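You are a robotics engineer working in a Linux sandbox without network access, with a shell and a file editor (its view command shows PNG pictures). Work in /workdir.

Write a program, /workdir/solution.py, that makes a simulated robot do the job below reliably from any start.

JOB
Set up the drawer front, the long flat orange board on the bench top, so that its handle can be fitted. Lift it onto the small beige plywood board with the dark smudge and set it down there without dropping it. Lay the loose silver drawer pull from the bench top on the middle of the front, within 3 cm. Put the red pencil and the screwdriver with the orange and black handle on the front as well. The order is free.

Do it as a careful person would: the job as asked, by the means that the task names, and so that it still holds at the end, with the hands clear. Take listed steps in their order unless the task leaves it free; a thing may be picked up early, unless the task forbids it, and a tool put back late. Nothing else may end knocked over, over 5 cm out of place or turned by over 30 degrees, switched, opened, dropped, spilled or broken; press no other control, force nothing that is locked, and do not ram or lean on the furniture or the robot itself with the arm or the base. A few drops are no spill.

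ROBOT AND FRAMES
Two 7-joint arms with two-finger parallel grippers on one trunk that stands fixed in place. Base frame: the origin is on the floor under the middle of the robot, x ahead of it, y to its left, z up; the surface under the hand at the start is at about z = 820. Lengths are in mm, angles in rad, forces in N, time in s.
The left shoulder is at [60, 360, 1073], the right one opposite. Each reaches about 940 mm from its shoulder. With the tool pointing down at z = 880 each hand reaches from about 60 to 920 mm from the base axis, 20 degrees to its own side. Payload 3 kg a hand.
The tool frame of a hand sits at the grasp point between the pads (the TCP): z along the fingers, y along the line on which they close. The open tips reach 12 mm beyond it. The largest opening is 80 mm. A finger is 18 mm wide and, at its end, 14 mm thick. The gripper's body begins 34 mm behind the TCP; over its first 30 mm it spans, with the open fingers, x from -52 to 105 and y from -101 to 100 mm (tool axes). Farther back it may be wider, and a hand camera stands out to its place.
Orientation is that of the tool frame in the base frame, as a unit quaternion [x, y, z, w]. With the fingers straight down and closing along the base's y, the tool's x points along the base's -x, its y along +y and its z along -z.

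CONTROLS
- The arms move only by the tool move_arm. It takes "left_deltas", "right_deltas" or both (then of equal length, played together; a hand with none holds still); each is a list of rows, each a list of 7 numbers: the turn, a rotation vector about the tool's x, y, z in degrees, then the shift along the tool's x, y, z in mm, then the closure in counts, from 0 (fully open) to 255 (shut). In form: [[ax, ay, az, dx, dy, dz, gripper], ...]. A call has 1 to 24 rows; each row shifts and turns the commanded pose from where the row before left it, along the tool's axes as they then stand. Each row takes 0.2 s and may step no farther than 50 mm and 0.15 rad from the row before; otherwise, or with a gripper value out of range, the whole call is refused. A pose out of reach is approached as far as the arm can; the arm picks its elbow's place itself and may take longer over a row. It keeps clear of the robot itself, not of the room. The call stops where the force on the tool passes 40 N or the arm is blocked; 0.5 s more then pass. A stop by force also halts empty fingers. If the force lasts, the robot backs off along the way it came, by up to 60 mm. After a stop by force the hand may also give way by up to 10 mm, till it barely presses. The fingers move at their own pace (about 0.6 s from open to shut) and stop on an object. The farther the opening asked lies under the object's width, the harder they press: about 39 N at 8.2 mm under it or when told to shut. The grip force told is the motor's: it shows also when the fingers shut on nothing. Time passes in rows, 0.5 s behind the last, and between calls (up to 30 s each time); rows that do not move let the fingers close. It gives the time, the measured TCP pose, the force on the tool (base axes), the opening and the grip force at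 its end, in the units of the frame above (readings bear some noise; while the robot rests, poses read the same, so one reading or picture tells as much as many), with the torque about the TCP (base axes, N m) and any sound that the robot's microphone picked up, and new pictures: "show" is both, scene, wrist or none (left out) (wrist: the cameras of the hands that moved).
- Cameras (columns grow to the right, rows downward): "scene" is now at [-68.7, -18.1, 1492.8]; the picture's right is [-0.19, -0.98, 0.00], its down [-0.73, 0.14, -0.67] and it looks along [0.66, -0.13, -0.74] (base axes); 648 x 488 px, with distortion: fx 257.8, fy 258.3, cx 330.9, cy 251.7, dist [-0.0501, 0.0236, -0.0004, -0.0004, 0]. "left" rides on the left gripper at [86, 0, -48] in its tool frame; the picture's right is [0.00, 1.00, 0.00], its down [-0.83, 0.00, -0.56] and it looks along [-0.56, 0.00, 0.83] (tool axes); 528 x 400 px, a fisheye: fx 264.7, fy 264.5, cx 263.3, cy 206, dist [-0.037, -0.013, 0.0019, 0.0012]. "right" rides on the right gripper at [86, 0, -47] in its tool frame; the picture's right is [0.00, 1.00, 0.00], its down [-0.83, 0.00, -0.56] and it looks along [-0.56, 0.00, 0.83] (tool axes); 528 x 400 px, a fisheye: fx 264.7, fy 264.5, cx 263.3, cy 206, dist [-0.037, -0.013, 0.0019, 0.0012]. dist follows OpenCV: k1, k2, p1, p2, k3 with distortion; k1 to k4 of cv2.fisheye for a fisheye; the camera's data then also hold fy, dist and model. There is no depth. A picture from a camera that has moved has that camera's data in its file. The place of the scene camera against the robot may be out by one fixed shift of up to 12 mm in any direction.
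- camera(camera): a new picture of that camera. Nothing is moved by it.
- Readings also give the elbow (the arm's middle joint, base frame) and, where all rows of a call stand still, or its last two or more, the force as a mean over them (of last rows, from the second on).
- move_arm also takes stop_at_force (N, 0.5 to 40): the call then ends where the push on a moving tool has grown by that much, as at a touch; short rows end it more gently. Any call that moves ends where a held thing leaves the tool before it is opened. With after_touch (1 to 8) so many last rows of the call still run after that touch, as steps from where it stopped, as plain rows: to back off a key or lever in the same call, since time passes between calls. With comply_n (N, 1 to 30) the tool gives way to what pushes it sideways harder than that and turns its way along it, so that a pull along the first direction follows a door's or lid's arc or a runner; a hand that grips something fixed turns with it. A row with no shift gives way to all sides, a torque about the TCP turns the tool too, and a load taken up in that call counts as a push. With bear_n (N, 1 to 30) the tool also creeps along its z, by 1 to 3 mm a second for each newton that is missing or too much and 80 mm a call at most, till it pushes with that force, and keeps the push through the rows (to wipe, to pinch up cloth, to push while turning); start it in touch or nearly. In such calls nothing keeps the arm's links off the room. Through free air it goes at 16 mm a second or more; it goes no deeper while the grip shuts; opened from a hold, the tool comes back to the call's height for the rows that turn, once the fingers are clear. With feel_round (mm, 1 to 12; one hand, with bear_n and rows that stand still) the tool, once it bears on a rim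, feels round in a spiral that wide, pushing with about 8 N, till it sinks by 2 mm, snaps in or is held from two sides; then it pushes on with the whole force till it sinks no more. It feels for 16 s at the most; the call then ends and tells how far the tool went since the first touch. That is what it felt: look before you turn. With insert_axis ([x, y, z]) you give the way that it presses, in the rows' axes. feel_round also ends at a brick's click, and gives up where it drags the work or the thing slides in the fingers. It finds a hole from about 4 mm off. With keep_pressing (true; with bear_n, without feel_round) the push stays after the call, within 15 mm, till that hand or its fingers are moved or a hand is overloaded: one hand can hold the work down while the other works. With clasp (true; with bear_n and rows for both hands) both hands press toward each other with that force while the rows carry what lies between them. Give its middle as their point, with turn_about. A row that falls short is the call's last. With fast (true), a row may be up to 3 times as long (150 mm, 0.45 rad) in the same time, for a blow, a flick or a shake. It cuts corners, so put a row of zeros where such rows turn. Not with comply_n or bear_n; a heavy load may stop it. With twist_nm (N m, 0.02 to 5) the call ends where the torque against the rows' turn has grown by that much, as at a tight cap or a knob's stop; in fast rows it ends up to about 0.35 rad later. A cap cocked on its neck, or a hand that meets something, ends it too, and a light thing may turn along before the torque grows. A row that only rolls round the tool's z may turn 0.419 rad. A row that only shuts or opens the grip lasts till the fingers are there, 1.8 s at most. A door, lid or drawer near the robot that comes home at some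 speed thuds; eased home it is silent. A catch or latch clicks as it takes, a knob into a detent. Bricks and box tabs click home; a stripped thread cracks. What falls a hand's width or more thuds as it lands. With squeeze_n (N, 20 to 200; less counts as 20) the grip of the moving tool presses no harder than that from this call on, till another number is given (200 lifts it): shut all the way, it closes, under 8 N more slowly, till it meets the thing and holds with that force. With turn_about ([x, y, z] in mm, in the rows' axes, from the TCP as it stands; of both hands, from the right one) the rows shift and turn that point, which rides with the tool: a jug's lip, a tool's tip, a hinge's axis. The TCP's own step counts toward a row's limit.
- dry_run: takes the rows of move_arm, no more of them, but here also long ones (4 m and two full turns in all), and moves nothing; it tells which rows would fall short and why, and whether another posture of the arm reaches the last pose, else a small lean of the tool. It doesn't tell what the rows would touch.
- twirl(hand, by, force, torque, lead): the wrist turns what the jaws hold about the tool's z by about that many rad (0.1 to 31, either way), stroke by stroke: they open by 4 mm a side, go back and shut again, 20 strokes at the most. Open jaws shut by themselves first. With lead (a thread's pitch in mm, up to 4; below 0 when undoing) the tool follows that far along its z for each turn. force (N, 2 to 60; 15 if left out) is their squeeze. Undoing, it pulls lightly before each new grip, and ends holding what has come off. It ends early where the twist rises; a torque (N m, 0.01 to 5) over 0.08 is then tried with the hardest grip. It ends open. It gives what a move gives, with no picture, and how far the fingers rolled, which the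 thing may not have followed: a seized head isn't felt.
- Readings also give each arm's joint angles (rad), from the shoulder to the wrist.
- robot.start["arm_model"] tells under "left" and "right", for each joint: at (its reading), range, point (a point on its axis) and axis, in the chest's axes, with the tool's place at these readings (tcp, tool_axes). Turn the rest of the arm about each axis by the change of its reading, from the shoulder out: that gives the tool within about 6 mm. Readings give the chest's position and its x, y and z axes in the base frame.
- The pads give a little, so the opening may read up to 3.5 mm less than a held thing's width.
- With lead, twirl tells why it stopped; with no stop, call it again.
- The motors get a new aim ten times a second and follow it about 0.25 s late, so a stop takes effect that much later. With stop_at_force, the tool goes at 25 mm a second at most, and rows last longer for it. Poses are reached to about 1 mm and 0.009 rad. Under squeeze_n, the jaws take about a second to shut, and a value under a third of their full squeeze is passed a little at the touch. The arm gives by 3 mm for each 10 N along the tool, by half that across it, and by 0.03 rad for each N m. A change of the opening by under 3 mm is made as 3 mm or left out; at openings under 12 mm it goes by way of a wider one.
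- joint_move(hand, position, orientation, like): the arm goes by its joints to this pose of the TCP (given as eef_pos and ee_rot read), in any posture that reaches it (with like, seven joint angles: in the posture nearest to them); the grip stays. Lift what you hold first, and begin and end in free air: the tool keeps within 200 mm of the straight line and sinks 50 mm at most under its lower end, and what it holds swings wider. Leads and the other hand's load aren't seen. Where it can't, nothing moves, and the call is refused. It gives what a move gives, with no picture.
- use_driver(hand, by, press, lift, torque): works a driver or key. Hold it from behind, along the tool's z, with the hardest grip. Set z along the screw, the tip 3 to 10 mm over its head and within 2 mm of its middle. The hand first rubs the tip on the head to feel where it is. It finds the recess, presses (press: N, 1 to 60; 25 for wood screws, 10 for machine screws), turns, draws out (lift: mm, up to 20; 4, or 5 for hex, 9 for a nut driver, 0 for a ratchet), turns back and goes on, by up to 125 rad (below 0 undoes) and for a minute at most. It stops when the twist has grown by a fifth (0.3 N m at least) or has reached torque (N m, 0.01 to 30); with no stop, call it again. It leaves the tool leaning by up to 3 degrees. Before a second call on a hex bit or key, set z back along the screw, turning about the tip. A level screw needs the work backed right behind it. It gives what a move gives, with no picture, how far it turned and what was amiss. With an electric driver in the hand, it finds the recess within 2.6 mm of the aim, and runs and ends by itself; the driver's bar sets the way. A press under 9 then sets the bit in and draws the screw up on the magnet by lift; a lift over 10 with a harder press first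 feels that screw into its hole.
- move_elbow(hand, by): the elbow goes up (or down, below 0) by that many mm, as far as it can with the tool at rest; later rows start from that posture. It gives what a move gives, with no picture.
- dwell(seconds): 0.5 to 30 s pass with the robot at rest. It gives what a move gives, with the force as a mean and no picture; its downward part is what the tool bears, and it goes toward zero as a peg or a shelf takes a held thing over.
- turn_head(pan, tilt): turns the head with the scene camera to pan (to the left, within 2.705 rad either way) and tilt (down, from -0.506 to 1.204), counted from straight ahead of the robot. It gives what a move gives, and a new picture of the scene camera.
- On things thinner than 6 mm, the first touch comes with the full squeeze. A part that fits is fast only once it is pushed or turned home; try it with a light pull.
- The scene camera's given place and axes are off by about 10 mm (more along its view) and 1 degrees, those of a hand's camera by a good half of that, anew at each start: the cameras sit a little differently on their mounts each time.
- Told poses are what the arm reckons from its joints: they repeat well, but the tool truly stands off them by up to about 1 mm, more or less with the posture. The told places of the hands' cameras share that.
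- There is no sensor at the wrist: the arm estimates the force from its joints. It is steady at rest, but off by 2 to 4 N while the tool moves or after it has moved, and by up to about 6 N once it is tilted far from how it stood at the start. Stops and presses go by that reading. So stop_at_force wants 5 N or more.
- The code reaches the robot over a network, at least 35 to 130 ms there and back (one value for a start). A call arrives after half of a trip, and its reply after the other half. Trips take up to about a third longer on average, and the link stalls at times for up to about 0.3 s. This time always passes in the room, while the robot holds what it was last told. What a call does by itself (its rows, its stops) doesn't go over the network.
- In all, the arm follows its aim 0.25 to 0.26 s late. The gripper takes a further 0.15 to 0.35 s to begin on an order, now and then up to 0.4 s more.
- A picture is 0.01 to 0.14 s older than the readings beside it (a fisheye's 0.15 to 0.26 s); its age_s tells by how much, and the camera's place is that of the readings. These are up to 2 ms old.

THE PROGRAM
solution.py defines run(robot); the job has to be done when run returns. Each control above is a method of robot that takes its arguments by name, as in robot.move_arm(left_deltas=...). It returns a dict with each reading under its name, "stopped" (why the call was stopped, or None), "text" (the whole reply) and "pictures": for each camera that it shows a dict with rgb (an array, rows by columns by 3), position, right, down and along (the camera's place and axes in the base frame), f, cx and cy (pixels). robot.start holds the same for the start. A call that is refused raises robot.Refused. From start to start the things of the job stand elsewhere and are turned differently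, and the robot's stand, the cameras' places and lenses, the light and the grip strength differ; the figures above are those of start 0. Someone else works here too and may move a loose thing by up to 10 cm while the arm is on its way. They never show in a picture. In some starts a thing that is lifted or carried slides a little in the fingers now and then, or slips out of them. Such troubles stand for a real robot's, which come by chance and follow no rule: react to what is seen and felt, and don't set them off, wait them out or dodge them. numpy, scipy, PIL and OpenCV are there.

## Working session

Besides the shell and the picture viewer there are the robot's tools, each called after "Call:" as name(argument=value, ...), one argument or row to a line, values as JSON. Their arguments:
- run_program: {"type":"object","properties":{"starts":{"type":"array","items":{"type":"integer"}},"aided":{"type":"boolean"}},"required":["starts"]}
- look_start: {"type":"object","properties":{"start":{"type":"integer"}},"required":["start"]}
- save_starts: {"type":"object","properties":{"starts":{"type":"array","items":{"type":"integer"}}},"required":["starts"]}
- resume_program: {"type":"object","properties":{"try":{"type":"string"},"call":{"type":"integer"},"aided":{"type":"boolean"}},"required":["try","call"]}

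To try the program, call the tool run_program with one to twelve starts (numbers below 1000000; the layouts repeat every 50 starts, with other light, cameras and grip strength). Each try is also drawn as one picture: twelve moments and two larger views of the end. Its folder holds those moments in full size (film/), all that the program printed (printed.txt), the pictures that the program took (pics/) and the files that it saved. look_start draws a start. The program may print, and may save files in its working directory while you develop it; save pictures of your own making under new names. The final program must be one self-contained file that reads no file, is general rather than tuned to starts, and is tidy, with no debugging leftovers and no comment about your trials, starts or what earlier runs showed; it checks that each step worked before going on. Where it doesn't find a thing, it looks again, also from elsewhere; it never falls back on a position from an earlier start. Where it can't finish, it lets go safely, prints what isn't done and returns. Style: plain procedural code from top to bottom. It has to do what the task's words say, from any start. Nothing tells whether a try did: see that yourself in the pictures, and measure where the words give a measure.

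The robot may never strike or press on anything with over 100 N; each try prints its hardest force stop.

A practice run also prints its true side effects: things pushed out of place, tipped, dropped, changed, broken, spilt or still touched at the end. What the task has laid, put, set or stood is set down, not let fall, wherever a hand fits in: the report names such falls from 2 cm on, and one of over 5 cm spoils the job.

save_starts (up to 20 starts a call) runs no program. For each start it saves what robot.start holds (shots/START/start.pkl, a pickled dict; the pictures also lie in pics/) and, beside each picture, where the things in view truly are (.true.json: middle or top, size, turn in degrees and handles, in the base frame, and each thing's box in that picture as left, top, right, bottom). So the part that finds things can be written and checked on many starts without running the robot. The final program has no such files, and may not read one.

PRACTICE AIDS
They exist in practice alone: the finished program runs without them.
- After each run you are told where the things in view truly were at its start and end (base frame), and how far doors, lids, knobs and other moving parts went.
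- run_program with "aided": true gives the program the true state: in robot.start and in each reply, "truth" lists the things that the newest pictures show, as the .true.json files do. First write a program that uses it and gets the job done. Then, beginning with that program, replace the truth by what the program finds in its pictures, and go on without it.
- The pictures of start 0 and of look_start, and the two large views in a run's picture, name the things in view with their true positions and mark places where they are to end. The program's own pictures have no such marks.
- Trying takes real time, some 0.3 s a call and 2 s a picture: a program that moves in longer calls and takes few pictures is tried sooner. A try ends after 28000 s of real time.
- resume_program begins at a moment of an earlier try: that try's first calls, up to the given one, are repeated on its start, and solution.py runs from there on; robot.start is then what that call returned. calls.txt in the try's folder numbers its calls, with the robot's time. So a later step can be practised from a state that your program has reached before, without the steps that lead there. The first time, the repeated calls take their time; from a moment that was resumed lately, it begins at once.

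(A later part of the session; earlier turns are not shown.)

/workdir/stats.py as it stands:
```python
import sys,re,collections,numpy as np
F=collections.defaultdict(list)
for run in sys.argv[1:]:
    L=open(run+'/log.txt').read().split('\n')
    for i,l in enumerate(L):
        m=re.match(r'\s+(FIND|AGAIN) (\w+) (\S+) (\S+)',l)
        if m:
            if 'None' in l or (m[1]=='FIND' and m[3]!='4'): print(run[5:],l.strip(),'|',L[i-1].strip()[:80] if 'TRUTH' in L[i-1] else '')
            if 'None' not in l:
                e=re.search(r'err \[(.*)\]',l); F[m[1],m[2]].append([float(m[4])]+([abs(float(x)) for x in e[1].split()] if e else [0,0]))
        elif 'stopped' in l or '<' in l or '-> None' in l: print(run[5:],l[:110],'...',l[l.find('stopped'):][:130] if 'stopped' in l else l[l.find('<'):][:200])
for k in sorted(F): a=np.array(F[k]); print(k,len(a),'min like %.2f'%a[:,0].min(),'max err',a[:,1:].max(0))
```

Call:
run_program(
  starts=[1,3,7,13,23,24,25,26,27,28,29],
  aided=true,
)

```text
start 1: the program ran to its end; ended at 248 s after 135 calls; force stops 0; side effects: none; picture: runs/017_start1/film.png
truly, at the start (base frame, mm): taped drawer front middle [520.0, -280.0, 831.0], turned -90.0 degrees; plywood board middle [534.0, 190.0, 829.0], turned -110.0 degrees; drawer pull middle [699.0, -36.0, 825.0], turned -90.0 degrees; pencil middle [755.0, 303.0, 824.0], turned 179.0 degrees; cross screwdriver middle [823.0, 451.0, 835.0], turned -170.0 degrees
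truly, at the end (base frame, mm): taped drawer front middle [536.0, 187.0, 849.0], turned -90.0 degrees; plywood board middle [534.0, 190.0, 829.0], turned -110.0 degrees; drawer pull middle [538.0, 191.0, 866.0], turned -89.0 degrees; pencil middle [537.0, 7.0, 865.0], turned 90.0 degrees; cross screwdriver middle [536.0, 368.0, 876.0], turned 121.0 degrees; first runner screw middle [795.0, -440.0, 847.0], slid to 0.0 (shut 0.0, open 12.0)
truly, parts that move: first runner screw slides from 0 (shut) to 12 (open) mm: 0 at the start, 0 to 0 on the way, 0 at the end; second runner screw slides from 0 (shut) to 12 (open) mm: 0 at the start, 0 to 0 on the way, 0 at the end; first nail slides from 0 (shut) to 14 (open) mm: 0 at the start, 0 to 0 on the way, 0 at the end; third runner screw slides from 0 (shut) to 12 (open) mm: 0 at the start, 0 to 0 on the way, 0 at the end
The front is on the plywood with all three things on it.
max elbow y 482.0

start 3: the program ran to its end; ended at 246 s after 136 calls; force stops 0; side effects: none; picture: runs/017_start3/film.png
truly, at the start (base frame, mm): taped drawer front middle [470.0, -330.0, 831.0], turned -90.0 degrees; plywood board middle [492.0, 136.0, 829.0], turned 80.0 degrees; drawer pull middle [654.0, -112.0, 825.0], turned -90.0 degrees; pencil middle [679.0, 211.0, 824.0], turned -164.0 degrees; cross screwdriver middle [737.0, 345.0, 835.0], turned -52.0 degrees
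truly, at the end (base frame, mm): taped drawer front middle [493.0, 133.0, 849.0], turned -90.0 degrees; plywood board middle [492.0, 136.0, 829.0], turned 80.0 degrees; drawer pull middle [496.0, 136.0, 866.0], turned -90.0 degrees; pencil middle [491.0, -52.0, 865.0], turned 90.0 degrees; cross screwdriver middle [490.0, 307.0, 876.0], turned 60.0 degrees; drill chuck middle [1058.0, -222.0, 1021.0], turned to 0.0 degrees (shut 0.0, open 360.0); screw tub middle [1110.0, 330.0, 865.0], turned -90.0 degrees
truly, parts that move: drill chuck turns from 0 (shut) to 360 (open) degrees: 0 at the start, 0 to 0 on the way, 0 at the end; first runner screw slides from 0 (shut) to 12 (open) mm: 0 at the start, 0 to 0 on the way, 0 at the end; second runner screw slides from 0 (shut) to 12 (open) mm: 0 at the start, 0 to 0 on the way, 0 at the end; drill battery release button turns from 0 (shut) to 12 (open) degrees: -0 at the start, -0 to -0 on the way, -0 at the end
The front is on the plywood with all three things on it.
max elbow y 445.0

start 7: the program ran to its end; ended at 273 s after 150 calls; force stops 0; side effects: none; picture: runs/017_start7/film.png
truly, at the start (base frame, mm): taped drawer front middle [420.0, -280.0, 831.0], turned -90.0 degrees; plywood board middle [498.0, 246.0, 829.0], turned 116.0 degrees; drawer pull middle [653.0, -70.0, 825.0], turned -90.0 degrees; pencil middle [661.0, 129.0, 824.0], turned -89.0 degrees; cross screwdriver middle [729.0, 331.0, 835.0], turned 45.0 degrees; first runner screw middle [695.0, -440.0, 847.0], slid to 0.0 (shut 0.0, open 12.0); drill chuck middle [1008.0, -172.0, 1021.0], turned to 0.0 degrees (shut 0.0, open 360.0); side panel middle [695.0, -550.0, 835.0], turned -90.0 degrees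; second runner screw middle [695.0, -570.0, 847.0], slid to 0.0 (shut 0.0, open 12.0)
truly, at the end (base frame, mm): taped drawer front middle [498.0, 243.0, 849.0], turned -90.0 degrees; plywood board middle [498.0, 246.0, 829.0], turned 116.0 degrees; drawer pull middle [499.0, 244.0, 866.0], turned -89.0 degrees; pencil middle [498.0, 71.0, 865.0], turned -90.0 degrees; cross screwdriver middle [499.0, 417.0, 871.0], turned 56.0 degrees; drill chuck middle [1008.0, -172.0, 1021.0], turned to 0.0 degrees (shut 0.0, open 360.0); drill trigger middle [1079.0, -178.0, 970.0], slid to -0.0 (shut 0.0, open 8.0); screw tub middle [1060.0, 380.0, 865.0], turned -90.0 degrees; first runner screw middle [695.0, -440.0, 847.0], slid to 0.0 (shut 0.0, open 12.0); drill battery release button middle [1047.0, -175.0, 845.0], turned to -0.0 degrees (shut 0.0, open 12.0); cordless drill middle [1102.0, -180.0, 958.0], turned 175.0 degrees; first nail middle [860.0, -430.0, 854.0], slid to 0.0 (shut 0.0, open 14.0)
truly, parts that move: first runner screw slides from 0 (shut) to 12 (open) mm: 0 at the start, 0 to 0 on the way, 0 at the end; drill chuck turns from 0 (shut) to 360 (open) degrees: 0 at the start, 0 to 0 on the way, 0 at the end; second runner screw slides from 0 (shut) to 12 (open) mm: 0 at the start, 0 to 0 on the way, 0 at the end; drill battery release button turns from 0 (shut) to 12 (open) degrees: -0 at the start, -0 to -0 on the way, -0 at the end; drill trigger slides from 0 (shut) to 8 (open) mm: -0 at the start, -0 to -0 on the way, -0 at the end; first nail slides from 0 (shut) to 14 (open) mm: 0 at the start, 0 to 0 on the way, 0 at the end; third runner screw slides from 0 (shut) to 12 (open) mm: 0 at the start, 0 to 0 on the way, 0 at the end
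The screwdriver is not where it was seen; looking again.
The front is on the plywood with all three things on it.
max elbow y 413.9

start 13: the program ran to its end; ended at 298 s after 162 calls; force stops 0; side effects: none; picture: runs/017_start13/film.png
truly, at the start (base frame, mm): taped drawer front middle [520.0, -330.0, 831.0], turned -90.0 degrees; plywood board middle [561.0, 255.0, 829.0], turned -146.0 degrees; drawer pull middle [714.0, -84.0, 825.0], turned -90.0 degrees; pencil middle [750.0, 200.0, 824.0], turned -90.0 degrees; cross screwdriver middle [850.0, 272.0, 835.0], turned 73.0 degrees; first runner screw middle [795.0, -490.0, 847.0], slid to 0.0 (shut 0.0, open 12.0)
truly, at the end (base frame, mm): taped drawer front middle [562.0, 254.0, 849.0], turned -113.0 degrees; plywood board middle [562.0, 255.0, 829.0], turned -147.0 degrees; drawer pull middle [565.0, 257.0, 866.0], turned -113.0 degrees; pencil middle [492.0, 96.0, 865.0], turned -113.0 degrees; cross screwdriver middle [631.0, 417.0, 876.0], turned 37.0 degrees
truly, parts that move: first runner screw slides from 0 (shut) to 12 (open) mm: 0 at the start, 0 to 0 on the way, 0 at the end; drill chuck turns from 0 (shut) to 360 (open) degrees: 0 at the start, 0 to 0 on the way, 0 at the end; second runner screw slides from 0 (shut) to 12 (open) mm: 0 at the start, 0 to 0 on the way, 0 at the end; third runner screw slides from 0 (shut) to 12 (open) mm: 0 at the start, 0 to 0 on the way, 0 at the end; drill battery release button turns from 0 (shut) to 12 (open) degrees: -0 at the start, -0 to -0 on the way, -0 at the end
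The screwdriver was not carried to its place; looking again.
The front is on the plywood with all three things on it.
max elbow y 474.9

start 23: the program ran to its end; ended at 242 s after 135 calls; force stops 0; side effects: none; picture: runs/017_start23/film.png
truly, at the start (base frame, mm): taped drawer front middle [520.0, -280.0, 831.0], turned -90.0 degrees; plywood board middle [547.0, 284.0, 829.0], turned -105.0 degrees; drawer pull middle [719.0, 143.0, 825.0], turned -90.0 degrees; pencil middle [744.0, 283.0, 824.0], turned 39.0 degrees; cross screwdriver middle [824.0, 443.0, 835.0], turned 47.0 degrees; drill chuck middle [1108.0, -172.0, 1021.0], turned to 0.0 degrees (shut 0.0, open 360.0)
truly, at the end (base frame, mm): taped drawer front middle [547.0, 283.0, 849.0], turned -106.0 degrees; drawer pull middle [550.0, 284.0, 866.0], turned -106.0 degrees; pencil middle [501.0, 135.0, 865.0], turned 44.0 degrees; cross screwdriver middle [596.0, 455.0, 876.0], turned 44.0 degrees; first runner screw middle [795.0, -440.0, 847.0], slid to 0.0 (shut 0.0, open 12.0)
truly, parts that move: drill chuck turns from 0 (shut) to 360 (open) degrees: 0 at the start, 0 to 0 on the way, 0 at the end; second runner screw slides from 0 (shut) to 12 (open) mm: 0 at the start, 0 to 0 on the way, 0 at the end; first runner screw slides from 0 (shut) to 12 (open) mm: 0 at the start, 0 to 0 on the way, 0 at the end; first nail slides from 0 (shut) to 14 (open) mm: 0 at the start, 0 to 0 on the way, 0 at the end; third runner screw slides from 0 (shut) to 12 (open) mm: 0 at the start, 0 to 0 on the way, 0 at the end
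The front is on the plywood with all three things on it.
max elbow y 422.9

start 24: the program ran to its end; ended at 309 s after 164 calls; force stops 0; side effects: none; picture: runs/017_start24/film.png
truly, at the start (base frame, mm): taped drawer front middle [470.0, -330.0, 831.0], turned -90.0 degrees; plywood board middle [524.0, 222.0, 829.0], turned -24.0 degrees; drawer pull middle [653.0, -46.0, 825.0], turned -90.0 degrees; pencil middle [700.0, 200.0, 824.0], turned -90.0 degrees; cross screwdriver middle [774.0, 255.0, 835.0], turned 110.0 degrees
truly, at the end (base frame, mm): taped drawer front middle [519.0, 222.0, 849.0], turned -103.0 degrees; plywood board middle [524.0, 222.0, 829.0], turned -25.0 degrees; drawer pull middle [521.0, 222.0, 866.0], turned -102.0 degrees; pencil middle [480.0, 51.0, 865.0], turned -103.0 degrees; cross screwdriver middle [559.0, 394.0, 876.0], turned 77.0 degrees; drill chuck middle [1058.0, -222.0, 1021.0], turned to 0.0 degrees (shut 0.0, open 360.0); screw tub middle [1110.0, 330.0, 865.0], turned -90.0 degrees
truly, parts that move: drill chuck turns from 0 (shut) to 360 (open) degrees: 0 at the start, 0 to 0 on the way, 0 at the end; first runner screw slides from 0 (shut) to 12 (open) mm: 0 at the start, 0 to 0 on the way, 0 at the end; second runner screw slides from 0 (shut) to 12 (open) mm: 0 at the start, 0 to 0 on the way, 0 at the end; third runner screw slides from 0 (shut) to 12 (open) mm: 0 at the start, 0 to 0 on the way, 0 at the end
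The screwdriver was not carried to its place; looking again.
The front is on the plywood with all three things on it.
max elbow y 486.1

start 25: the program ran to its end; ended at 257 s after 144 calls; force stops 0; side effects: none; picture: runs/017_start25/film.png
truly, at the start (base frame, mm): taped drawer front middle [420.0, -280.0, 831.0], turned -90.0 degrees; plywood board middle [459.0, 186.0, 829.0], turned 126.0 degrees; drawer pull middle [671.0, -102.0, 825.0], turned -90.0 degrees; pencil middle [650.0, 250.0, 824.0], turned -90.0 degrees; cross screwdriver middle [735.0, 381.0, 835.0], turned -73.0 degrees; drill chuck middle [1008.0, -172.0, 1021.0], turned to 0.0 degrees (shut 0.0, open 360.0); first runner screw middle [695.0, -440.0, 847.0], slid to 0.0 (shut 0.0, open 12.0)
truly, at the end (base frame, mm): taped drawer front middle [461.0, 184.0, 850.0], turned -94.0 degrees; plywood board middle [524.0, 172.0, 829.0], turned 126.0 degrees; drawer pull middle [463.0, 185.0, 866.0], turned -93.0 degrees; pencil middle [450.0, 13.0, 865.0], turned -94.0 degrees; cross screwdriver middle [475.0, 371.0, 876.0], turned -94.0 degrees; drill chuck middle [1008.0, -172.0, 1021.0], turned to 0.0 degrees (shut 0.0, open 360.0); drill trigger middle [1079.0, -178.0, 970.0], slid to -0.0 (shut 0.0, open 8.0); screw tub middle [1060.0, 380.0, 865.0], turned -90.0 degrees; first runner screw middle [695.0, -440.0, 847.0], slid to 0.0 (shut 0.0, open 12.0); drill battery release button middle [1047.0, -175.0, 845.0], turned to -0.0 degrees (shut 0.0, open 12.0); direction switch middle [1104.0, -176.0, 986.0], slid to 0.0 (shut 0.0, open 8.0); cordless drill middle [1102.0, -180.0, 958.0], turned 175.0 degrees
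truly, parts that move: drill chuck turns from 0 (shut) to 360 (open) degrees: 0 at the start, 0 to 0 on the way, 0 at the end; first runner screw slides from 0 (shut) to 12 (open) mm: 0 at the start, 0 to 0 on the way, 0 at the end; second runner screw slides from 0 (shut) to 12 (open) mm: 0 at the start, 0 to 0 on the way, 0 at the end; drill battery release button turns from 0 (shut) to 12 (open) degrees: -0 at the start, -0 to -0 on the way, -0 at the end; drill trigger slides from 0 (shut) to 8 (open) mm: -0 at the start, -0 to -0 on the way, -0 at the end; first nail slides from 0 (shut) to 14 (open) mm: 0 at the start, 0 to 0 on the way, 0 at the end; direction switch slides from 0 (shut) to 8 (open) mm: 0 at the start, 0 to 0 on the way, 0 at the end; third runner screw slides from 0 (shut) to 12 (open) mm: 0 at the start, 0 to 0 on the way, 0 at the end
The front is on the plywood with all three things on it.
max elbow y 506.3

start 26: the program ran to its end; ended at 250 s after 135 calls; force stops 0; side effects: none; picture: runs/017_start26/film.png
truly, at the start (base frame, mm): taped drawer front middle [470.0, -330.0, 831.0], turned -90.0 degrees; plywood board middle [480.0, 150.0, 829.0], turned -90.0 degrees; drawer pull middle [653.0, 32.0, 825.0], turned -90.0 degrees; pencil middle [692.0, 217.0, 824.0], turned 137.0 degrees; cross screwdriver middle [790.0, 399.0, 835.0], turned 12.0 degrees
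truly, at the end (base frame, mm): taped drawer front middle [481.0, 151.0, 849.0], turned -90.0 degrees; drawer pull middle [484.0, 153.0, 866.0], turned -89.0 degrees; pencil middle [485.0, -31.0, 865.0], turned 90.0 degrees; cross screwdriver middle [479.0, 328.0, 876.0], turned 58.0 degrees; drill chuck middle [1058.0, -222.0, 1021.0], turned to 0.0 degrees (shut 0.0, open 360.0); screw tub middle [1110.0, 330.0, 865.0], turned -90.0 degrees
truly, parts that move: drill chuck turns from 0 (shut) to 360 (open) degrees: 0 at the start, 0 to 0 on the way, 0 at the end; first runner screw slides from 0 (shut) to 12 (open) mm: 0 at the start, 0 to 0 on the way, 0 at the end; second runner screw slides from 0 (shut) to 12 (open) mm: 0 at the start, 0 to 0 on the way, 0 at the end
The front is on the plywood with all three things on it.
max elbow y 419.0

start 27: the program ran to its end; ended at 303 s after 154 calls; force stops 0; side effects: none; picture: runs/017_start27/film.png
truly, at the start (base frame, mm): taped drawer front middle [470.0, -330.0, 831.0], turned -90.0 degrees; plywood board middle [495.0, 227.0, 829.0], turned -44.0 degrees; drawer pull middle [707.0, 3.0, 825.0], turned -90.0 degrees; pencil middle [703.0, 162.0, 824.0], turned -111.0 degrees; cross screwdriver middle [766.0, 404.0, 835.0], turned 6.0 degrees; drill chuck middle [1058.0, -222.0, 1021.0], turned to 0.0 degrees (shut 0.0, open 360.0)
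truly, at the end (base frame, mm): taped drawer front middle [494.0, 225.0, 849.0], turned -107.0 degrees; plywood board middle [495.0, 227.0, 829.0], turned -44.0 degrees; drawer pull middle [497.0, 226.0, 866.0], turned -105.0 degrees; pencil middle [449.0, 60.0, 865.0], turned -106.0 degrees; cross screwdriver middle [546.0, 395.0, 876.0], turned 74.0 degrees; drill chuck middle [1058.0, -222.0, 1021.0], turned to 0.0 degrees (shut 0.0, open 360.0); screw tub middle [1110.0, 330.0, 865.0], turned -90.0 degrees
truly, parts that move: drill chuck turns from 0 (shut) to 360 (open) degrees: 0 at the start, 0 to 0 on the way, 0 at the end; first runner screw slides from 0 (shut) to 12 (open) mm: 0 at the start, 0 to 0 on the way, 0 at the end; second runner screw slides from 0 (shut) to 12 (open) mm: 0 at the start, 0 to 0 on the way, 0 at the end; drill battery release button turns from 0 (shut) to 12 (open) degrees: -0 at the start, -0 to -0 on the way, -0 at the end
The front is on the plywood with all three things on it.
max elbow y 482.0

start 28: the program ran to its end; ended at 693 s after 333 calls; force stops 0; side effects: none; picture: runs/017_start28/film.png
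truly, at the start (base frame, mm): taped drawer front middle [509.0, -319.0, 831.0], turned 86.0 degrees; plywood board middle [525.0, 220.0, 829.0], turned 93.0 degrees; drawer pull middle [702.0, -126.0, 825.0], turned -90.0 degrees; pencil middle [718.0, 88.0, 824.0], turned 0.0 degrees; cross screwdriver middle [826.0, 306.0, 835.0], turned 115.0 degrees
truly, at the end (base frame, mm): taped drawer front middle [526.0, 219.0, 849.0], turned 78.0 degrees; plywood board middle [526.0, 220.0, 829.0], turned 92.0 degrees; drawer pull middle [526.0, 222.0, 866.0], turned -101.0 degrees; pencil middle [489.0, 50.0, 865.0], turned -102.0 degrees; cross screwdriver middle [693.0, 338.0, 835.0], turned 107.0 degrees
truly, parts that move: drill chuck turns from 0 (shut) to 360 (open) degrees: 0 at the start, 0 to 0 on the way, 0 at the end; first runner screw slides from 0 (shut) to 12 (open) mm: 0 at the start, 0 to 0 on the way, 0 at the end; second runner screw slides from 0 (shut) to 12 (open) mm: 0 at the start, 0 to 0 on the way, 0 at the end; third runner screw slides from 0 (shut) to 12 (open) mm: 0 at the start, 0 to 0 on the way, 0 at the end; drill battery release button turns from 0 (shut) to 12 (open) degrees: -0 at the start, -0 to -0 on the way, -0 at the end; drill trigger slides from 0 (shut) to 8 (open) mm: -0 at the start, -0 to -0 on the way, -0 at the end
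The screwdriver was not carried to its place; looking again.
The screwdriver was not carried to its place; looking again.
The screwdriver was not carried to its place; looking again.
The fingers met something above the screwdriver; looking again.
The screwdriver was not carried to its place; looking again.
The screwdriver was not carried to its place; looking again.
The fingers met something above the screwdriver; looking again.
The screwdriver was not carried to its place; looking again.
The screwdriver was not carried to its place; looking again.
Not done: screwdriver.
max elbow y 493.1

start 29: the program ran to its end; ended at 252 s after 134 calls; force stops 0; side effects: none; picture: runs/017_start29/film.png
truly, at the start (base frame, mm): taped drawer front middle [470.0, -280.0, 831.0], turned -90.0 degrees; plywood board middle [478.0, 219.0, 829.0], turned 87.0 degrees; drawer pull middle [645.0, 62.0, 825.0], turned -90.0 degrees; pencil middle [705.0, 306.0, 824.0], turned -12.0 degrees; cross screwdriver middle [738.0, 453.0, 835.0], turned -19.0 degrees
truly, at the end (base frame, mm): taped drawer front middle [479.0, 219.0, 849.0], turned -90.0 degrees; drawer pull middle [481.0, 222.0, 866.0], turned -89.0 degrees; pencil middle [481.0, 48.0, 865.0], turned -90.0 degrees; cross screwdriver middle [477.0, 394.0, 876.0], turned 59.0 degrees; first runner screw middle [745.0, -440.0, 847.0], slid to 0.0 (shut 0.0, open 12.0)
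truly, parts that move: first runner screw slides from 0 (shut) to 12 (open) mm: 0 at the start, 0 to 0 on the way, 0 at the end; drill chuck turns from 0 (shut) to 360 (open) degrees: 0 at the start, 0 to 0 on the way, 0 at the end; first nail slides from 0 (shut) to 14 (open) mm: 0 at the start, 0 to 0 on the way, 0 at the end; second runner screw slides from 0 (shut) to 12 (open) mm: 0 at the start, 0 to 0 on the way, 0 at the end; third runner screw slides from 0 (shut) to 12 (open) mm: 0 at the start, 0 to 0 on the way, 0 at the end
The front is on the plywood with all three things on it.
max elbow y 479.0
```

```bash
cd /workdir; python3 stats.py runs/017_*; grep -n "plan_transfer screwdriver" runs/017_start28/log.txt | cut -c1-260
```

```text
017_start1 127 238.9 do_next/transfer l [559.9 328.7 876.8 -59.6  -0.6 -15.9] F[-0.2  0.1  0.9] w32.9 q57[ 2.5 -0.4  0.4  ... stopped in row 4 (left hand): the force on the tool changed by as much as was asked; the commanded pose now li
017_start13 129 244.6 transfer/carry l [625.3 371.8 886.8  40.6   8.   -0.1] F[ 1.  -0.5 -1.5] w30.9 q57[ 2.2 -0.4  0.6  0 ... stopped in row 4 (left hand): the arm was blocked (forearm on something outside); the commanded pose is now th <the left forearm l
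017_start13 130 246.3 do_next/transfer l [625.7 371.4 877.5  40.6   8.   -0.1] F[ 1.5  0.  -0.7] w30.9 q57[ 2.2 -0.4  0.6  ... stopped in row 6 (left hand): the force on the tool changed by as much as was asked; the commanded pose now li
017_start24 129 248.7 transfer/carry l [630.9 303.3 887.  -91.8  -0.3   0.2] F[-2.3 -0.6 -1.6] w32.2 q57[ 2.1 -0.7  0.8 -1 ... stopped in row 5 (left hand): the arm was blocked; the commanded pose is now the measured one <the left forearm leant on something
017_start24 130 250.3 do_next/transfer l [631.4 302.2 878.6 -91.8  -0.4   0.2] F[-1.5 -0.3 -0.5] w32.2 q57[ 2.1 -0.8  0.8  ... stopped in row 5 (left hand): the force on the tool changed by as much as was asked; the commanded pose now li <the left forearm l
017_start24 131 251.9 transfer/set_jaws l [630.4 301.9 878.5 -91.9  -0.3   0.2] F[-1.4  0.6 -0.4] w50.1 q57[ 2.1 -0.8  0.8 ... <the left forearm leant on something, up to 20 N>
017_start24 132 252.8 transfer/rise l [630.3 303.4 882.2 -91.8  -0.3   0.3] F[-2.1 -0.2  0.3] w50.1 q57[ 2.1 -0.8  0.8 -1. ... stopped in row 2 (left hand): the arm was blocked; the commanded pose is now the measured one <the left forearm leant on something
017_start25 FIND front 4 None | 
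017_start25 FIND front 6 None | 
017_start25 FIND front 8 0.67 [ 420.8 -278.4] 91 z820 err [-1.6  0.8] 0.5 | 
017_start26 102 192.1 do_next/transfer l [486.1 -28.5 873.1 -89.7   0.3   0.2] F[0.4 0.4 1.6] w5.9 q57[ 2.1 -0.5  0.7 -0.5 ... stopped in row 9 (left hand): the force on the tool changed by as much as was asked; the commanded pose now li
017_start27 116 224.0 transfer/pick_up/travel l [721.6 398.2 933.5   6.2  -0.1   0.5] F[ 0.   0.1 -0.3] w79.6 q57[ 1.7 -0. ... stopped in row 5 (left hand): the arm was blocked (forearm on something outside); the commanded pose is now th <the left forearm l
017_start27 117 227.6 survey/look_from l [ 571.3  169.2 1129.2    0.2   -0.2   10.1] F[-0.8 -2.  -1.9] w79.6 q57[ 1.8 -0.1 ... <the left forearm leant on something, up to 11 N>
017_start27 124 250.5 transfer/pick_up/travel l [723.3 392.7 937.5   5.5  -0.2   1. ] F[-0.3 -0.7 -0.9] w79.6 q57[ 1.7 -0. ... stopped in row 5 (left hand): the arm was blocked (forearm on something outside); the commanded pose is now th <the left forearm l
017_start27 132 275.4 transfer/pick_up/travel l [722.5 397.3 931.1   6.    0.2   0.2] F[-0.3 -1.5 -0.1] w79.6 q57[ 1.7 -0. ... <the left forearm leant on something, up to 12 N>
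017_start27 133 276.6 transfer/pick_up l [722.6 398.2 931.1   6.1   0.1   0.1] F[-0.4 -1.3 -0.1] w79.6 q57[ 1.7 -0.6  1.   ... <the left forearm leant on something, up to 12 N>
017_start27 135 278.5 transfer/pick_up l [722.9 397.8 920.9   6.   -0.    0.1] F[-0.5  0.1 -1.4] w79.6 q57[ 1.7 -0.5  1.   ... stopped in row 3 (left hand): the arm was blocked (forearm on something outside); the commanded pose is now th <the left forearm l
017_start28 126 233.6 transfer/carry l [767.4 290.9 884.9 -67.2   0.3  -7.9] F[ 0.8 -0.3 -0.4] w31.7 q57[ 1.5 -0.8  1.  -0 ... stopped in row 3 (left hand): the arm was blocked (forearm on something outside); the commanded pose is now th <the left forearm l
017_start28 127 237.6 do_next/transfer l [767.5 291.7 837.1 -67.2   0.3  -7.9] F[ 1.2  0.  -0.1] w31.7 q57[ 1.5 -0.9  1.   ... <the left forearm leant on something, up to 12 N>
017_start28 129 240.6 transfer/rise l [766.9 290.6 895.5 -67.2   0.3  -7.9] F[0.8 0.3 0.9] w49.6 q57[ 1.5 -0.8  1.  -0.7]  ... stopped in row 5 (left hand): the arm was blocked; the commanded pose is now the measured one <the left forearm leant on something
017_start28 148 279.7 transfer/carry l [736.7 299.6 885.1 -68.5  -0.1   0.1] F[1.4 0.7 0.2] w31.7 q57[ 1.6 -0.9  1.1 -0.6] ... stopped in row 4 (left hand): the arm was blocked (forearm on something outside); the commanded pose is now th <the left forearm l
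017_start28 149 283.7 do_next/transfer l [736.7 299.8 835.7 -68.5  -0.1   0.1] F[1.1 0.8 1.5] w31.7 q57[ 1.6 -0.9  1.  -0. ... <the left forearm leant on something, up to 10 N>
017_start28 151 286.4 transfer/rise l [736.5 298.6 871.8 -68.5  -0.1   0.1] F[0.7 0.7 0.3] w49.6 q57[ 1.6 -0.9  1.1 -0.6]  ... stopped in row 4 (left hand): the arm was blocked (forearm on something outside); the commanded pose is now th <the left forearm l
017_start28 163 316.4 transfer/pick_up l [735.7 297.5 898.1 -68.9   0.   -0.2] F[0.6 0.  1.1] w79.7 q57[ 1.6 -0.9  1.1 -0. ... stopped in row 5 (left hand): the arm was blocked; the commanded pose is now the measured one <the left forearm leant on something
017_start28 165 318.3 transfer/pick_up/set_jaws l [735.8 297.7 898.  -68.9   0.   -0.2] F[ 0.7 -0.1  1.1] w49.6 q57[ 1.6 - ... <the left forearm leant on something, up to 9 N>
017_start28 166 319.4 transfer/pick_up l [736.6 299.2 876.2 -68.4  -0.1  -0.1] F[-0.3 -0.1  2.6] w49.6 q57[ 1.6 -0.9  1.1  ... <the left forearm leant on something, up to 11 N>
017_start28 167 322.4 transfer/pick_up l [736.3 300.1 836.8 -68.4  -0.1  -0.2] F[0.3 0.1 2.3] w49.6 q57[ 1.6 -0.9  1.  -0. ... <the left forearm leant on something, up to 16 N>
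017_start28 169 325.7 transfer/carry l [735.7 295.6 857.3 -68.7  -0.1  -0.3] F[ 1.3  0.7 -0.9] w32.0 q57[ 1.6 -0.9  1.1 -0 ... stopped in row 4 (left hand): the arm was blocked; the commanded pose is now the measured one <the left forearm leant on something
017_start28 170 328.3 do_next/transfer l [735.4 295.8 836.8 -68.7  -0.1  -0.3] F[0.6 0.1 1.2] w32.0 q57[ 1.6 -1.   1.  -0. ... stopped in row 8 (left hand): the force on the tool changed by as much as was asked; the commanded pose now li <the left forearm l
017_start28 187 365.7 transfer/pick_up l [734.7 295.5 846.4 -68.8   0.1   0.1] F[-0.5  0.1  1.7] w49.9 q57[ 1.6 -1.   1.1  ... stopped in row 11 (left hand): the arm was blocked; the commanded pose is now the measured one <the left forearm leant on somethin
017_start28 188 367.2 transfer/rise l [735.4 295.8 934.9 -68.8   0.1   0.1] F[ 1.5 -0.3 -0.8] w49.9 q57[ 1.6 -0.9  1.2 -0. ... <the left forearm leant on something, up to 12 N>
017_start28 199 394.4 transfer/pick_up l [735.9 294.3 894.2 -69.    0.1  -0.1] F[ 0.8 -0.5  0.5] w80.0 q57[ 1.6 -0.9  1.1  ... stopped in row 5 (left hand): the arm was blocked; the commanded pose is now the measured one <the left forearm leant on something
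017_start28 201 396.1 transfer/pick_up/set_jaws l [736.2 294.5 894.4 -69.   -0.1  -0.1] F[ 0.8 -0.6  0.4] w49.9 q57[ 1.6 - ... <the left forearm leant on something, up to 5 N>
017_start28 202 397.0 transfer/pick_up l [735.1 294.1 876.2 -68.7  -0.    0. ] F[0.8 0.2 1.7] w49.9 q57[ 1.6 -0.9  1.1 -0. ... <the left forearm leant on something, up to 16 N>
017_start28 203 400.0 transfer/pick_up l [734.9 295.3 836.2 -68.5  -0.    0. ] F[-0.1 -0.5  2.2] w49.9 q57[ 1.6 -1.   1.   ... <the left forearm leant on something, up to 13 N>
017_start28 205 402.8 transfer/carry l [734.  290.7 856.1 -68.8  -0.   -0.3] F[ 1.6  0.1 -0.5] w32.0 q57[ 1.6 -1.   1.1 -0 ... stopped in row 4 (left hand): the arm was blocked; the commanded pose is now the measured one <the left forearm leant on something
017_start28 206 404.8 do_next/transfer l [733.6 291.2 836.1 -68.8  -0.   -0.3] F[1.1 1.9 2.2] w32.0 q57[ 1.6 -1.   1.  -0. ... <the left forearm leant on something, up to 14 N>
017_start28 207 406.3 transfer/set_jaws l [733.4 291.1 835.1 -68.8  -0.   -0.3] F[1.2 0.7 1.1] w49.9 q57[ 1.6 -1.   1.  -0 ... <the left forearm leant on something, up to 7 N>
017_start28 208 407.9 transfer/rise l [733.8 291.8 934.3 -68.8  -0.   -0.3] F[ 0.7 -0.8  0. ] w49.9 q57[ 1.6 -0.9  1.2 -0. ... <the left forearm leant on something, up to 8 N>
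017_start28 219 436.1 transfer/pick_up l [732.9 288.9 891.1 -69.4   0.2   0.1] F[0.7 0.4 0.4] w80.0 q57[ 1.6 -0.9  1.1 -0. ... stopped in row 5 (left hand): the arm was blocked; the commanded pose is now the measured one <the left forearm leant on something
017_start28 226 445.8 transfer/carry l [722.2 292.7 884.2 -69.5  -0.3  -0.2] F[2.4 0.1 1. ] w32.0 q57[ 1.7 -0.9  1.1 -0.6] ... stopped in row 3 (left hand): the arm was blocked (forearm on something outside); the commanded pose is now th <the left forearm l
017_start28 227 449.8 do_next/transfer l [722.6 293.  837.3 -69.5  -0.3  -0.2] F[ 1.  -0.1  0.8] w32.0 q57[ 1.7 -0.9  1.   ... <the left forearm leant on something, up to 12 N>
017_start28 229 452.5 transfer/rise l [723.2 292.6 870.7 -69.5  -0.3  -0.2] F[ 1.2 -0.8  0.5] w49.9 q57[ 1.7 -0.9  1.  -0. ... stopped in row 4 (left hand): the arm was blocked (forearm on something outside); the commanded pose is now th <the left forearm l
017_start28 238 478.2 transfer/pick_up/travel l [723.3 289.4 931.4 -70.   -0.2  -0.3] F[1.1 0.4 2.2] w80.0 q57[ 1.7 -0.9   ... <the left forearm leant on something, up to 5 N>
017_start28 241 481.3 transfer/pick_up l [722.6 289.6 886.6 -69.9  -0.2  -0.3] F[1.  0.4 3. ] w80.0 q57[ 1.7 -0.9  1.1 -0. ... <the left forearm leant on something, up to 24 N>
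017_start28 243 482.9 transfer/pick_up/set_jaws l [722.6 289.1 887.1 -70.   -0.2  -0.3] F[0.9 0.4 2.9] w49.9 q57[ 1.7 -0.9 ... <the left forearm leant on something, up to 26 N>
017_start28 244 483.9 transfer/pick_up l [722.3 290.9 878.9 -70.   -0.5  -0.1] F[0.7 0.6 2.9] w49.9 q57[ 1.7 -0.9  1.1 -0. ... <the left forearm leant on something, up to 26 N>
017_start28 245 485.6 transfer/pick_up l [722.3 290.3 878.1 -70.   -0.4  -0.1] F[ 0.9 -0.2  1.2] w49.9 q57[ 1.7 -0.9  1.   ... stopped in row 2 (left hand): the arm was blocked (forearm on something outside); the commanded pose is now th <the left forearm l
017_start28 246 486.7 transfer/rise l [722.4 290.2 934.9 -70.   -0.5  -0.1] F[ 0.6 -0.4  0. ] w49.9 q57[ 1.7 -0.8  1.1 -0. ... <hardest press of base, trunk or arm so far: 34 N>
017_start28 247 490.6 survey/look_from l [ 569.7  169.  1129.7    0.1   -0.2   10. ] F[1.  0.6 0.5] w80.0 q57[ 1.8 -0.1  1 ... <hardest press of base, trunk or arm so far: 34 N>
017_start28 250 493.3 survey/look_from l [ 729.7  289.2 1079.6   -0.1   -0.2    8.3] F[0.6 0.2 0.8] w80.0 q57[ 1.3 -0.5  1 ... <hardest press of base, trunk or arm so far: 34 N>
017_start28 253 508.9 transfer/pick_up/travel r [ 480.8 -359.4 1101.6    0.1    0.3   -0.2] F[ 1.4 -1.8 -1.1] w80.0 q57[ 2 ... <hardest press of base, trunk or arm so far: 34 N>
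017_start28 254 511.5 transfer/pick_up/travel l [723.1 289.4 930.5 -70.1  -0.2   0.3] F[0.5 0.3 1.9] w80.0 q57[ 1.7 -0.8   ... <hardest press of base, trunk or arm so far: 34 N>
017_start28 255 512.6 transfer/pick_up l [723.2 289.6 930.7 -69.9  -0.3   0.2] F[0.4 0.3 2. ] w80.0 q57[ 1.7 -0.8  1.1 -0. ... <hardest press of base, trunk or arm so far: 34 N>
017_start28 257 514.5 transfer/pick_up l [721.9 291.8 885.8 -69.9  -0.3   0.2] F[ 1.7 -0.2  2.3] w80.0 q57[ 1.7 -0.9  1.1  ... <hardest press of base, trunk or arm so far: 34 N>
017_start28 259 516.2 transfer/pick_up/set_jaws l [721.8 291.7 885.8 -69.9  -0.3   0.2] F[ 1.6 -0.2  2.3] w49.9 q57[ 1.7 - ... <hardest press of base, trunk or arm so far: 34 N>
017_start28 260 517.1 transfer/pick_up l [721.9 292.4 875.7 -69.9  -0.3   0.2] F[1.  0.1 2. ] w49.9 q57[ 1.7 -0.9  1.  -0. ... <hardest press of base, trunk or arm so far: 34 N>
017_start28 261 520.1 transfer/pick_up l [721.9 292.5 836.6 -69.9  -0.3   0.2] F[0.9 0.1 2. ] w49.9 q57[ 1.7 -0.9  1.  -0. ... <hardest press of base, trunk or arm so far: 34 N>
017_start28 262 522.1 transfer/pick_up/set_jaws l [721.8 292.6 836.4 -69.9  -0.3   0.2] F[0.8 0.3 1.9] w32.0 q57[ 1.7 -0.9 ... <hardest press of base, trunk or arm so far: 34 N>
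017_start28 263 523.7 transfer/carry l [721.8 292.8 885.4 -69.9  -0.3   0.2] F[ 1.4  0.6 -0.6] w32.0 q57[ 1.7 -0.9  1.1 -0 ... <the left forearm leant on something, up to 10 N> <hardest press of base, trunk or arm so far: 34 N>
017_start28 264 524.6 transfer/carry l [715.  291.6 884.9 -70.   -0.1   0.1] F[1.1 0.7 0.1] w32.0 q57[ 1.7 -0.9  1.  -0.6] ... stopped in row 2 (left hand): the arm was blocked; the commanded pose is now the measured one <the left forearm leant on something
017_start28 265 528.6 do_next/transfer l [715.6 291.5 836.3 -70.   -0.1   0.1] F[-0.2  0.9  3.4] w32.0 q57[ 1.7 -0.9  1.   ... <the left forearm leant on something, up to 18 N> <hardest press of base, trunk or arm so far: 39 N>
017_start28 266 530.1 transfer/set_jaws l [715.6 291.5 835.3 -70.   -0.1   0.1] F[0.  0.5 1.8] w49.9 q57[ 1.7 -0.9  1.  -0 ... <hardest press of base, trunk or arm so far: 39 N>
017_start28 267 531.3 transfer/rise l [714.9 289.  868.2 -70.3  -0.2  -0. ] F[0.2 0.  0.5] w49.9 q57[ 1.7 -0.9  1.  -0.6]  ... stopped in row 3 (left hand): the arm was blocked; the commanded pose is now the measured one <the left forearm leant on something
017_start28 268 532.2 survey/look_from/rise l [715.6 289.6 875.3 -70.3  -0.2  -0. ] F[0.7 0.5 1.2] w49.9 q57[ 1.7 -0.9  1. ... stopped in row 2 (left hand): the arm was blocked; the commanded pose is now the measured one <the left forearm leant on something
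017_start28 269 536.1 survey/look_from l [ 569.3  170.  1129.6   -0.    -0.2   10. ] F[ 1.  -0.5  0.6] w80.0 q57[ 1.8 -0.1 ... <hardest press of base, trunk or arm so far: 39 N>
017_start28 272 538.9 survey/look_from l [ 729.1  290.4 1080.     0.    -0.     8.1] F[ 0.3 -0.9  0.9] w80.0 q57[ 1.3 -0.5 ... <hardest press of base, trunk or arm so far: 39 N>
017_start28 275 553.4 transfer/pick_up/travel r [ 480.5 -361.1 1100.8    0.3    0.5    0. ] F[ 2.7 -0.3  0.3] w80.0 q57[ 2 ... <hardest press of base, trunk or arm so far: 39 N>
017_start28 276 556.0 transfer/pick_up/travel l [715.3 287.3 931.8 -71.3  -0.1   0.1] F[ 1.8 -0.1  0.5] w80.0 q57[ 1.7 -0. ... <the left forearm leant on something, up to 14 N> <hardest press of base, trunk or arm so far: 39 N>
017_start28 277 557.2 transfer/pick_up l [715.3 287.2 931.9 -71.2  -0.    0. ] F[ 1.9 -0.3  0.4] w80.0 q57[ 1.7 -0.8  1.1  ... <the left forearm leant on something, up to 13 N> <hardest press of base, trunk or arm so far: 39 N>
017_start28 279 559.3 transfer/pick_up l [714.2 286.6 906.9 -71.2  -0.    0. ] F[ 1.1 -0.9  0.2] w80.0 q57[ 1.7 -0.8  1.1  ... stopped in row 4 (left hand): the arm was blocked (forearm on something outside); the commanded pose is now th <the left forearm l
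017_start28 281 561.4 transfer/pick_up/set_jaws l [714.3 286.7 907.1 -71.2  -0.    0. ] F[ 1.2 -0.7  0.1] w49.9 q57[ 1.7 - ... <hardest press of base, trunk or arm so far: 44 N>
017_start28 282 562.8 transfer/pick_up l [716.  290.5 875.5 -70.8   0.1   0.1] F[0.5 0.5 2.2] w49.9 q57[ 1.7 -0.9  1.  -0. ... <hardest press of base, trunk or arm so far: 44 N>
017_start28 283 565.7 transfer/pick_up l [716.3 290.2 836.3 -70.8  -0.    0. ] F[ 1.  -0.1  2.4] w49.9 q57[ 1.7 -0.9  1.   ... <hardest press of base, trunk or arm so far: 44 N>
017_start28 284 567.7 transfer/pick_up/set_jaws l [716.2 290.2 836.2 -70.8  -0.    0. ] F[ 0.9 -0.2  2.4] w32.0 q57[ 1.7 - ... <hardest press of base, trunk or arm so far: 44 N>
017_start28 285 569.2 transfer/carry l [715.8 290.1 885.3 -70.8  -0.    0. ] F[ 1.4 -0.3 -0.8] w32.0 q57[ 1.7 -0.8  1.  -0 ... <hardest press of base, trunk or arm so far: 44 N>
017_start28 286 570.2 transfer/carry l [707.2 292.3 884.4 -70.8  -0.    0. ] F[ 1.4 -0.8 -0.2] w32.0 q57[ 1.8 -0.8  1.  -0 ... stopped in row 3 (left hand): the arm was blocked; the commanded pose is now the measured one <the left forearm leant on something
017_start28 287 574.4 do_next/transfer l [707.1 292.2 838.9 -70.8   0.1  -0.1] F[ 0.  -1.   1.3] w32.0 q57[ 1.8 -0.9  1.   ... stopped in row 17 (left hand): the force on the tool changed by as much as was asked; the commanded pose now l <the left forearm l
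017_start28 288 575.9 transfer/set_jaws l [707.1 292.3 839.  -70.8   0.1  -0.1] F[ 0.2 -0.6  0.9] w49.9 q57[ 1.8 -0.9  1.  ... <hardest press of base, trunk or arm so far: 44 N>
017_start28 289 577.5 transfer/rise l [706.9 292.  935.9 -70.9  -0.1  -0.1] F[ 0.2 -0.4  0. ] w49.9 q57[ 1.8 -0.8  1.1 -0. ... <hardest press of base, trunk or arm so far: 44 N>
017_start28 290 580.6 survey/look_from l [ 569.4  170.3 1129.6   -0.1   -0.1   10. ] F[1.2 0.5 0.7] w80.0 q57[ 1.8 -0.1  1 ... <hardest press of base, trunk or arm so far: 44 N>
017_start28 293 583.4 survey/look_from l [ 729.3  290.5 1079.7   -0.2   -0.2    7.8] F[ 0.6 -1.1  0.7] w80.0 q57[ 1.3 -0.5 ... <hardest press of base, trunk or arm so far: 44 N>
017_start28 296 599.4 transfer/pick_up/travel r [ 480.1 -360.4 1101.2    0.3    0.7    0.3] F[ 0.1 -1.3 -0.3] w80.0 q57[ 2 ... <hardest press of base, trunk or arm so far: 44 N>
017_start28 297 602.3 transfer/pick_up/travel l [707.2 294.6 939.7 -70.1  -0.3   0.6] F[ 1.7 -1.8  1.5] w80.0 q57[ 1.7 -0. ... stopped in row 11 (left hand): the arm was blocked (forearm on something outside); the commanded pose is now t <the left forearm l
017_start28 298 606.0 survey/look_from l [ 571.1  169.9 1130.2    0.1    0.2   10.3] F[ 1.4 -1.3 -0.3] w80.0 q57[ 1.8 -0.1 ... <the left forearm leant on something, up to 6 N> <hardest press of base, trunk or arm so far: 44 N>
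017_start28 301 608.7 survey/look_from l [ 730.3  290.1 1079.8    0.1   -0.     8.3] F[ 0.  -0.5  1.8] w80.0 q57[ 1.3 -0.5 ... <hardest press of base, trunk or arm so far: 44 N>
017_start28 304 622.9 transfer/pick_up/travel r [ 480.  -361.3 1100.3    0.2    0.1   -0.1] F[ 1.3  0.6 -0.9] w80.0 q57[ 2 ... <hardest press of base, trunk or arm so far: 44 N>
017_start28 305 625.7 transfer/pick_up/travel l [708.2 293.  944.8 -67.7   0.3   0.8] F[1.9 0.1 0.5] w80.0 q57[ 1.7 -0.8   ... stopped in row 11 (left hand): the arm was blocked (forearm on something outside); the commanded pose is now t <the left forearm l
017_start28 306 628.6 survey/look_from l [ 570.1  169.5 1129.4    0.4    0.1   10. ] F[0.7 0.  0.7] w80.0 q57[ 1.8 -0.2  1 ... <the left forearm leant on something, up to 9 N> <hardest press of base, trunk or arm so far: 44 N>
017_start28 309 631.4 survey/look_from l [ 729.8  289.9 1079.7    0.1   -0.4    7.9] F[0.7 0.1 2.2] w80.0 q57[ 1.3 -0.5  1 ... <hardest press of base, trunk or arm so far: 44 N>
017_start28 312 643.9 transfer/pick_up/travel r [ 480.4 -361.  1100.4    0.2    0.3    0. ] F[ 0.1 -0.8  0.3] w80.0 q57[ 2 ... <hardest press of base, trunk or arm so far: 44 N>
017_start28 313 647.4 transfer/pick_up/travel l [707.8 291.8 950.6 -65.    0.2   1.1] F[0.5 1.6 0.3] w80.0 q57[ 1.7 -0.8   ... stopped in row 11 (left hand): the arm was blocked (forearm on something outside); the commanded pose is now t <the left forearm l
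017_start28 314 650.4 survey/look_from l [ 569.8  170.2 1129.8    0.1   -0.     9.8] F[2.2 0.5 1.3] w80.0 q57[ 1.8 -0.1  1 ... <hardest press of base, trunk or arm so far: 44 N>
017_start28 317 653.1 survey/look_from l [ 729.7  290.  1080.2   -0.1    0.     8.1] F[ 0.2 -0.6  1.5] w80.0 q57[ 1.3 -0.5 ... <hardest press of base, trunk or arm so far: 44 N>
017_start28 320 665.3 transfer/pick_up/travel r [ 479.6 -360.4 1100.2    0.5    0.3   -0.2] F[1.2 0.7 0.5] w80.0 q57[ 2.4  ... <hardest press of base, trunk or arm so far: 44 N>
017_start28 321 668.2 transfer/pick_up/travel l [707.6 292.  942.  -69.5  -0.3   0.6] F[ 0.9 -1.1  0.5] w80.0 q57[ 1.7 -0. ... stopped in row 11 (left hand): the arm was blocked (forearm on something outside); the commanded pose is now t <the left forearm l
017_start28 322 669.0 survey/look_from l [706.1 291.7 943.2 -68.9  -0.4   0.7] F[ 0.8 -0.3  0.3] w80.0 q57[ 1.7 -0.8  1.1  ... stopped in row 2 (left hand): the arm was blocked; the commanded pose is now the measured one <the left forearm leant on something
017_start28 325 672.1 survey/look_from l [ 730.2  290.1 1079.7    0.1   -0.     8.4] F[ 1.2 -0.8  1.6] w80.0 q57[ 1.3 -0.5 ... <the left forearm leant on something, up to 6 N> <hardest press of base, trunk or arm so far: 44 N>
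017_start28 FIND front 4 None | 
017_start28 FIND plywood 4 None | 
017_start28 FIND pencil 4 None | 
017_start28 328 683.6 survey/look_from l [ 659.9   79.4 1030.2   -0.    -0.1    8.4] F[0.3 0.  0.9] w80.0 q57[ 1.5 -0.5  1 ... <hardest press of base, trunk or arm so far: 44 N>
017_start28 FIND front 6 None | 
017_start28 FIND plywood 6 None | 
017_start28 FIND pencil 6 None | 
017_start28 331 692.9 survey/look_from l [ 519.9  339.2 1100.1    0.1    0.2   14.3] F[-0.6  0.   1.1] w80.0 q57[ 2.1  0.2 ... <hardest press of base, trunk or arm so far: 44 N>
017_start28 FIND front 8 0.67 [525.5 220.6] 78 z838 err [1.5 0.9] -0.0 | 
017_start28 FIND pencil 8 0.57 [487.8  46.4] 77 z861 err [ 3.8 -0.5] -0.6 | 
017_start29 126 242.8 do_next/transfer l [457.9 360.9 877.6  60.1  -0.1   0.1] F[-0.2 -1.1 -1. ] w31.4 q57[2.7 0.1 0.5 1.  ... stopped in row 4 (left hand): the force on the tool changed by as much as was asked; the commanded pose now li
017_start7 AGAIN screwdriver None -0.03 shift 21.3 3.0 err [  9.8 -73.6] 6.5 | TRUTH screwdriver [685. 363. 830.  41. 137.]
('AGAIN', 'front') 11 min like 0.59 max err [2.2 1.8]
('AGAIN', 'pencil') 22 min like 0.83 max err [8.5 1.9]
('AGAIN', 'plywood') 11 min like 0.49 max err [1.8 2. ]
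('AGAIN', 'pull') 22 min like 0.46 max err [3.  3.2]
('AGAIN', 'screwdriver') 43 min like 0.34 max err [7.3 4. ]
('FIND', 'front') 72 min like 0.46 max err [5.1 3.1]
('FIND', 'pencil') 72 min like 0.55 max err [8.4 2.8]
('FIND', 'plywood') 11 min like 0.68 max err [1.4 1.6]
('FIND', 'pull') 72 min like 0.51 max err [2.9 2.6]
('FIND', 'screwdriver') 72 min like 0.58 max err [4.  3.4]
148:   plan_transfer screwdriver -> {'hand': 'left', 'take': array([844. , 264.1, 836. , -65.7,   0. ,  -8. ]), 'put': array([577.1, 352.6, 877. , -72.2,   0. ,  -8. ]), 'width': 50}
180:   plan_transfer screwdriver -> {'hand': 'left', 'take': array([768.4, 286.2, 836. , -68.2,   0. ,   0. ]), 'put': array([577.2, 352.8, 877. , -72.1,   0. ,   0. ]), 'width': 50}
210:   plan_transfer screwdriver -> {'hand': 'left', 'take': array([736.8, 297.5, 836. , -68.7,   0. ,   0. ]), 'put': array([577.2, 353.6, 877. , -72.1,   0. ,   0. ]), 'width': 50}
238:   plan_transfer screwdriver -> {'hand': 'left', 'take': array([735.6, 292.9, 836. , -68.7,   0. ,   0. ]), 'put': array([577.1, 352.3, 877. , -72.2,   0. ,   0. ]), 'width': 50}
261:   plan_transfer screwdriver -> {'hand': 'left', 'take': array([735.6, 292.6, 836. , -68.9,   0. ,   0. ]), 'put': array([577.3, 352.3, 877. , -72.1,   0. ,   0. ]), 'width': 50}
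289:   plan_transfer screwdriver -> {'hand': 'left', 'take': array([733.5, 288.3, 836. , -69.4,   0. ,   0. ]), 'put': array([577. , 352.3, 877. , -72.1,   0. ,   0. ]), 'width': 50}
319:   plan_transfer screwdriver -> {'hand': 'left', 'take': array([723.1, 289.6, 836. , -69.8,   0. ,   0. ]), 'put': array([577.4, 352.6, 877. , -72.2,   0. ,   0. ]), 'width': 50}
342:   plan_transfer screwdriver -> {'hand': 'left', 'take': array([723.2, 290.3, 836. , -70. ,   0. ,   0. ]), 'put': array([577.5, 352.7, 877. , -72.2,   0. ,   0. ]), 'width': 50}
372:   plan_transfer screwdriver -> {'hand': 'left', 'take': array([715.9, 288.3, 836. , -70.9,   0. ,   0. ]), 'put': array([577.3, 352.5, 877. , -72.2,   0. ,   0. ]), 'width': 50}
401:   plan_transfer screwdriver -> {'hand': 'left', 'take': array([705.8, 293.9, 836. , -73.8,   0. ,   0. ]), 'put': array([577.2, 352.8, 877. , -72.1,   0. ,   0. ]), 'width': 50}
414:   plan_transfer screwdriver -> {'hand': 'left', 'take': array([705.5, 293.4, 836. , -74. ,   0. ,   0. ]), 'put': array([577.3, 352.4, 877. , -72.1,   0. ,   0. ]), 'width': 50}
427:   plan_transfer screwdriver -> {'hand': 'left', 'take': array([705.5, 293.9, 836. , -74. ,   0. ,   0. ]), 'put': array([577.1, 352.5, 877. , -72.1,   0. ,   0. ]), 'width': 50}
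440:   plan_transfer screwdriver -> {'hand': 'left', 'take': array([705.7, 293.5, 836. , -73.9,   0. ,   0. ]), 'put': array([577.6, 352.8, 877. , -72.2,   0. ,   0. ]), 'width': 50}
```

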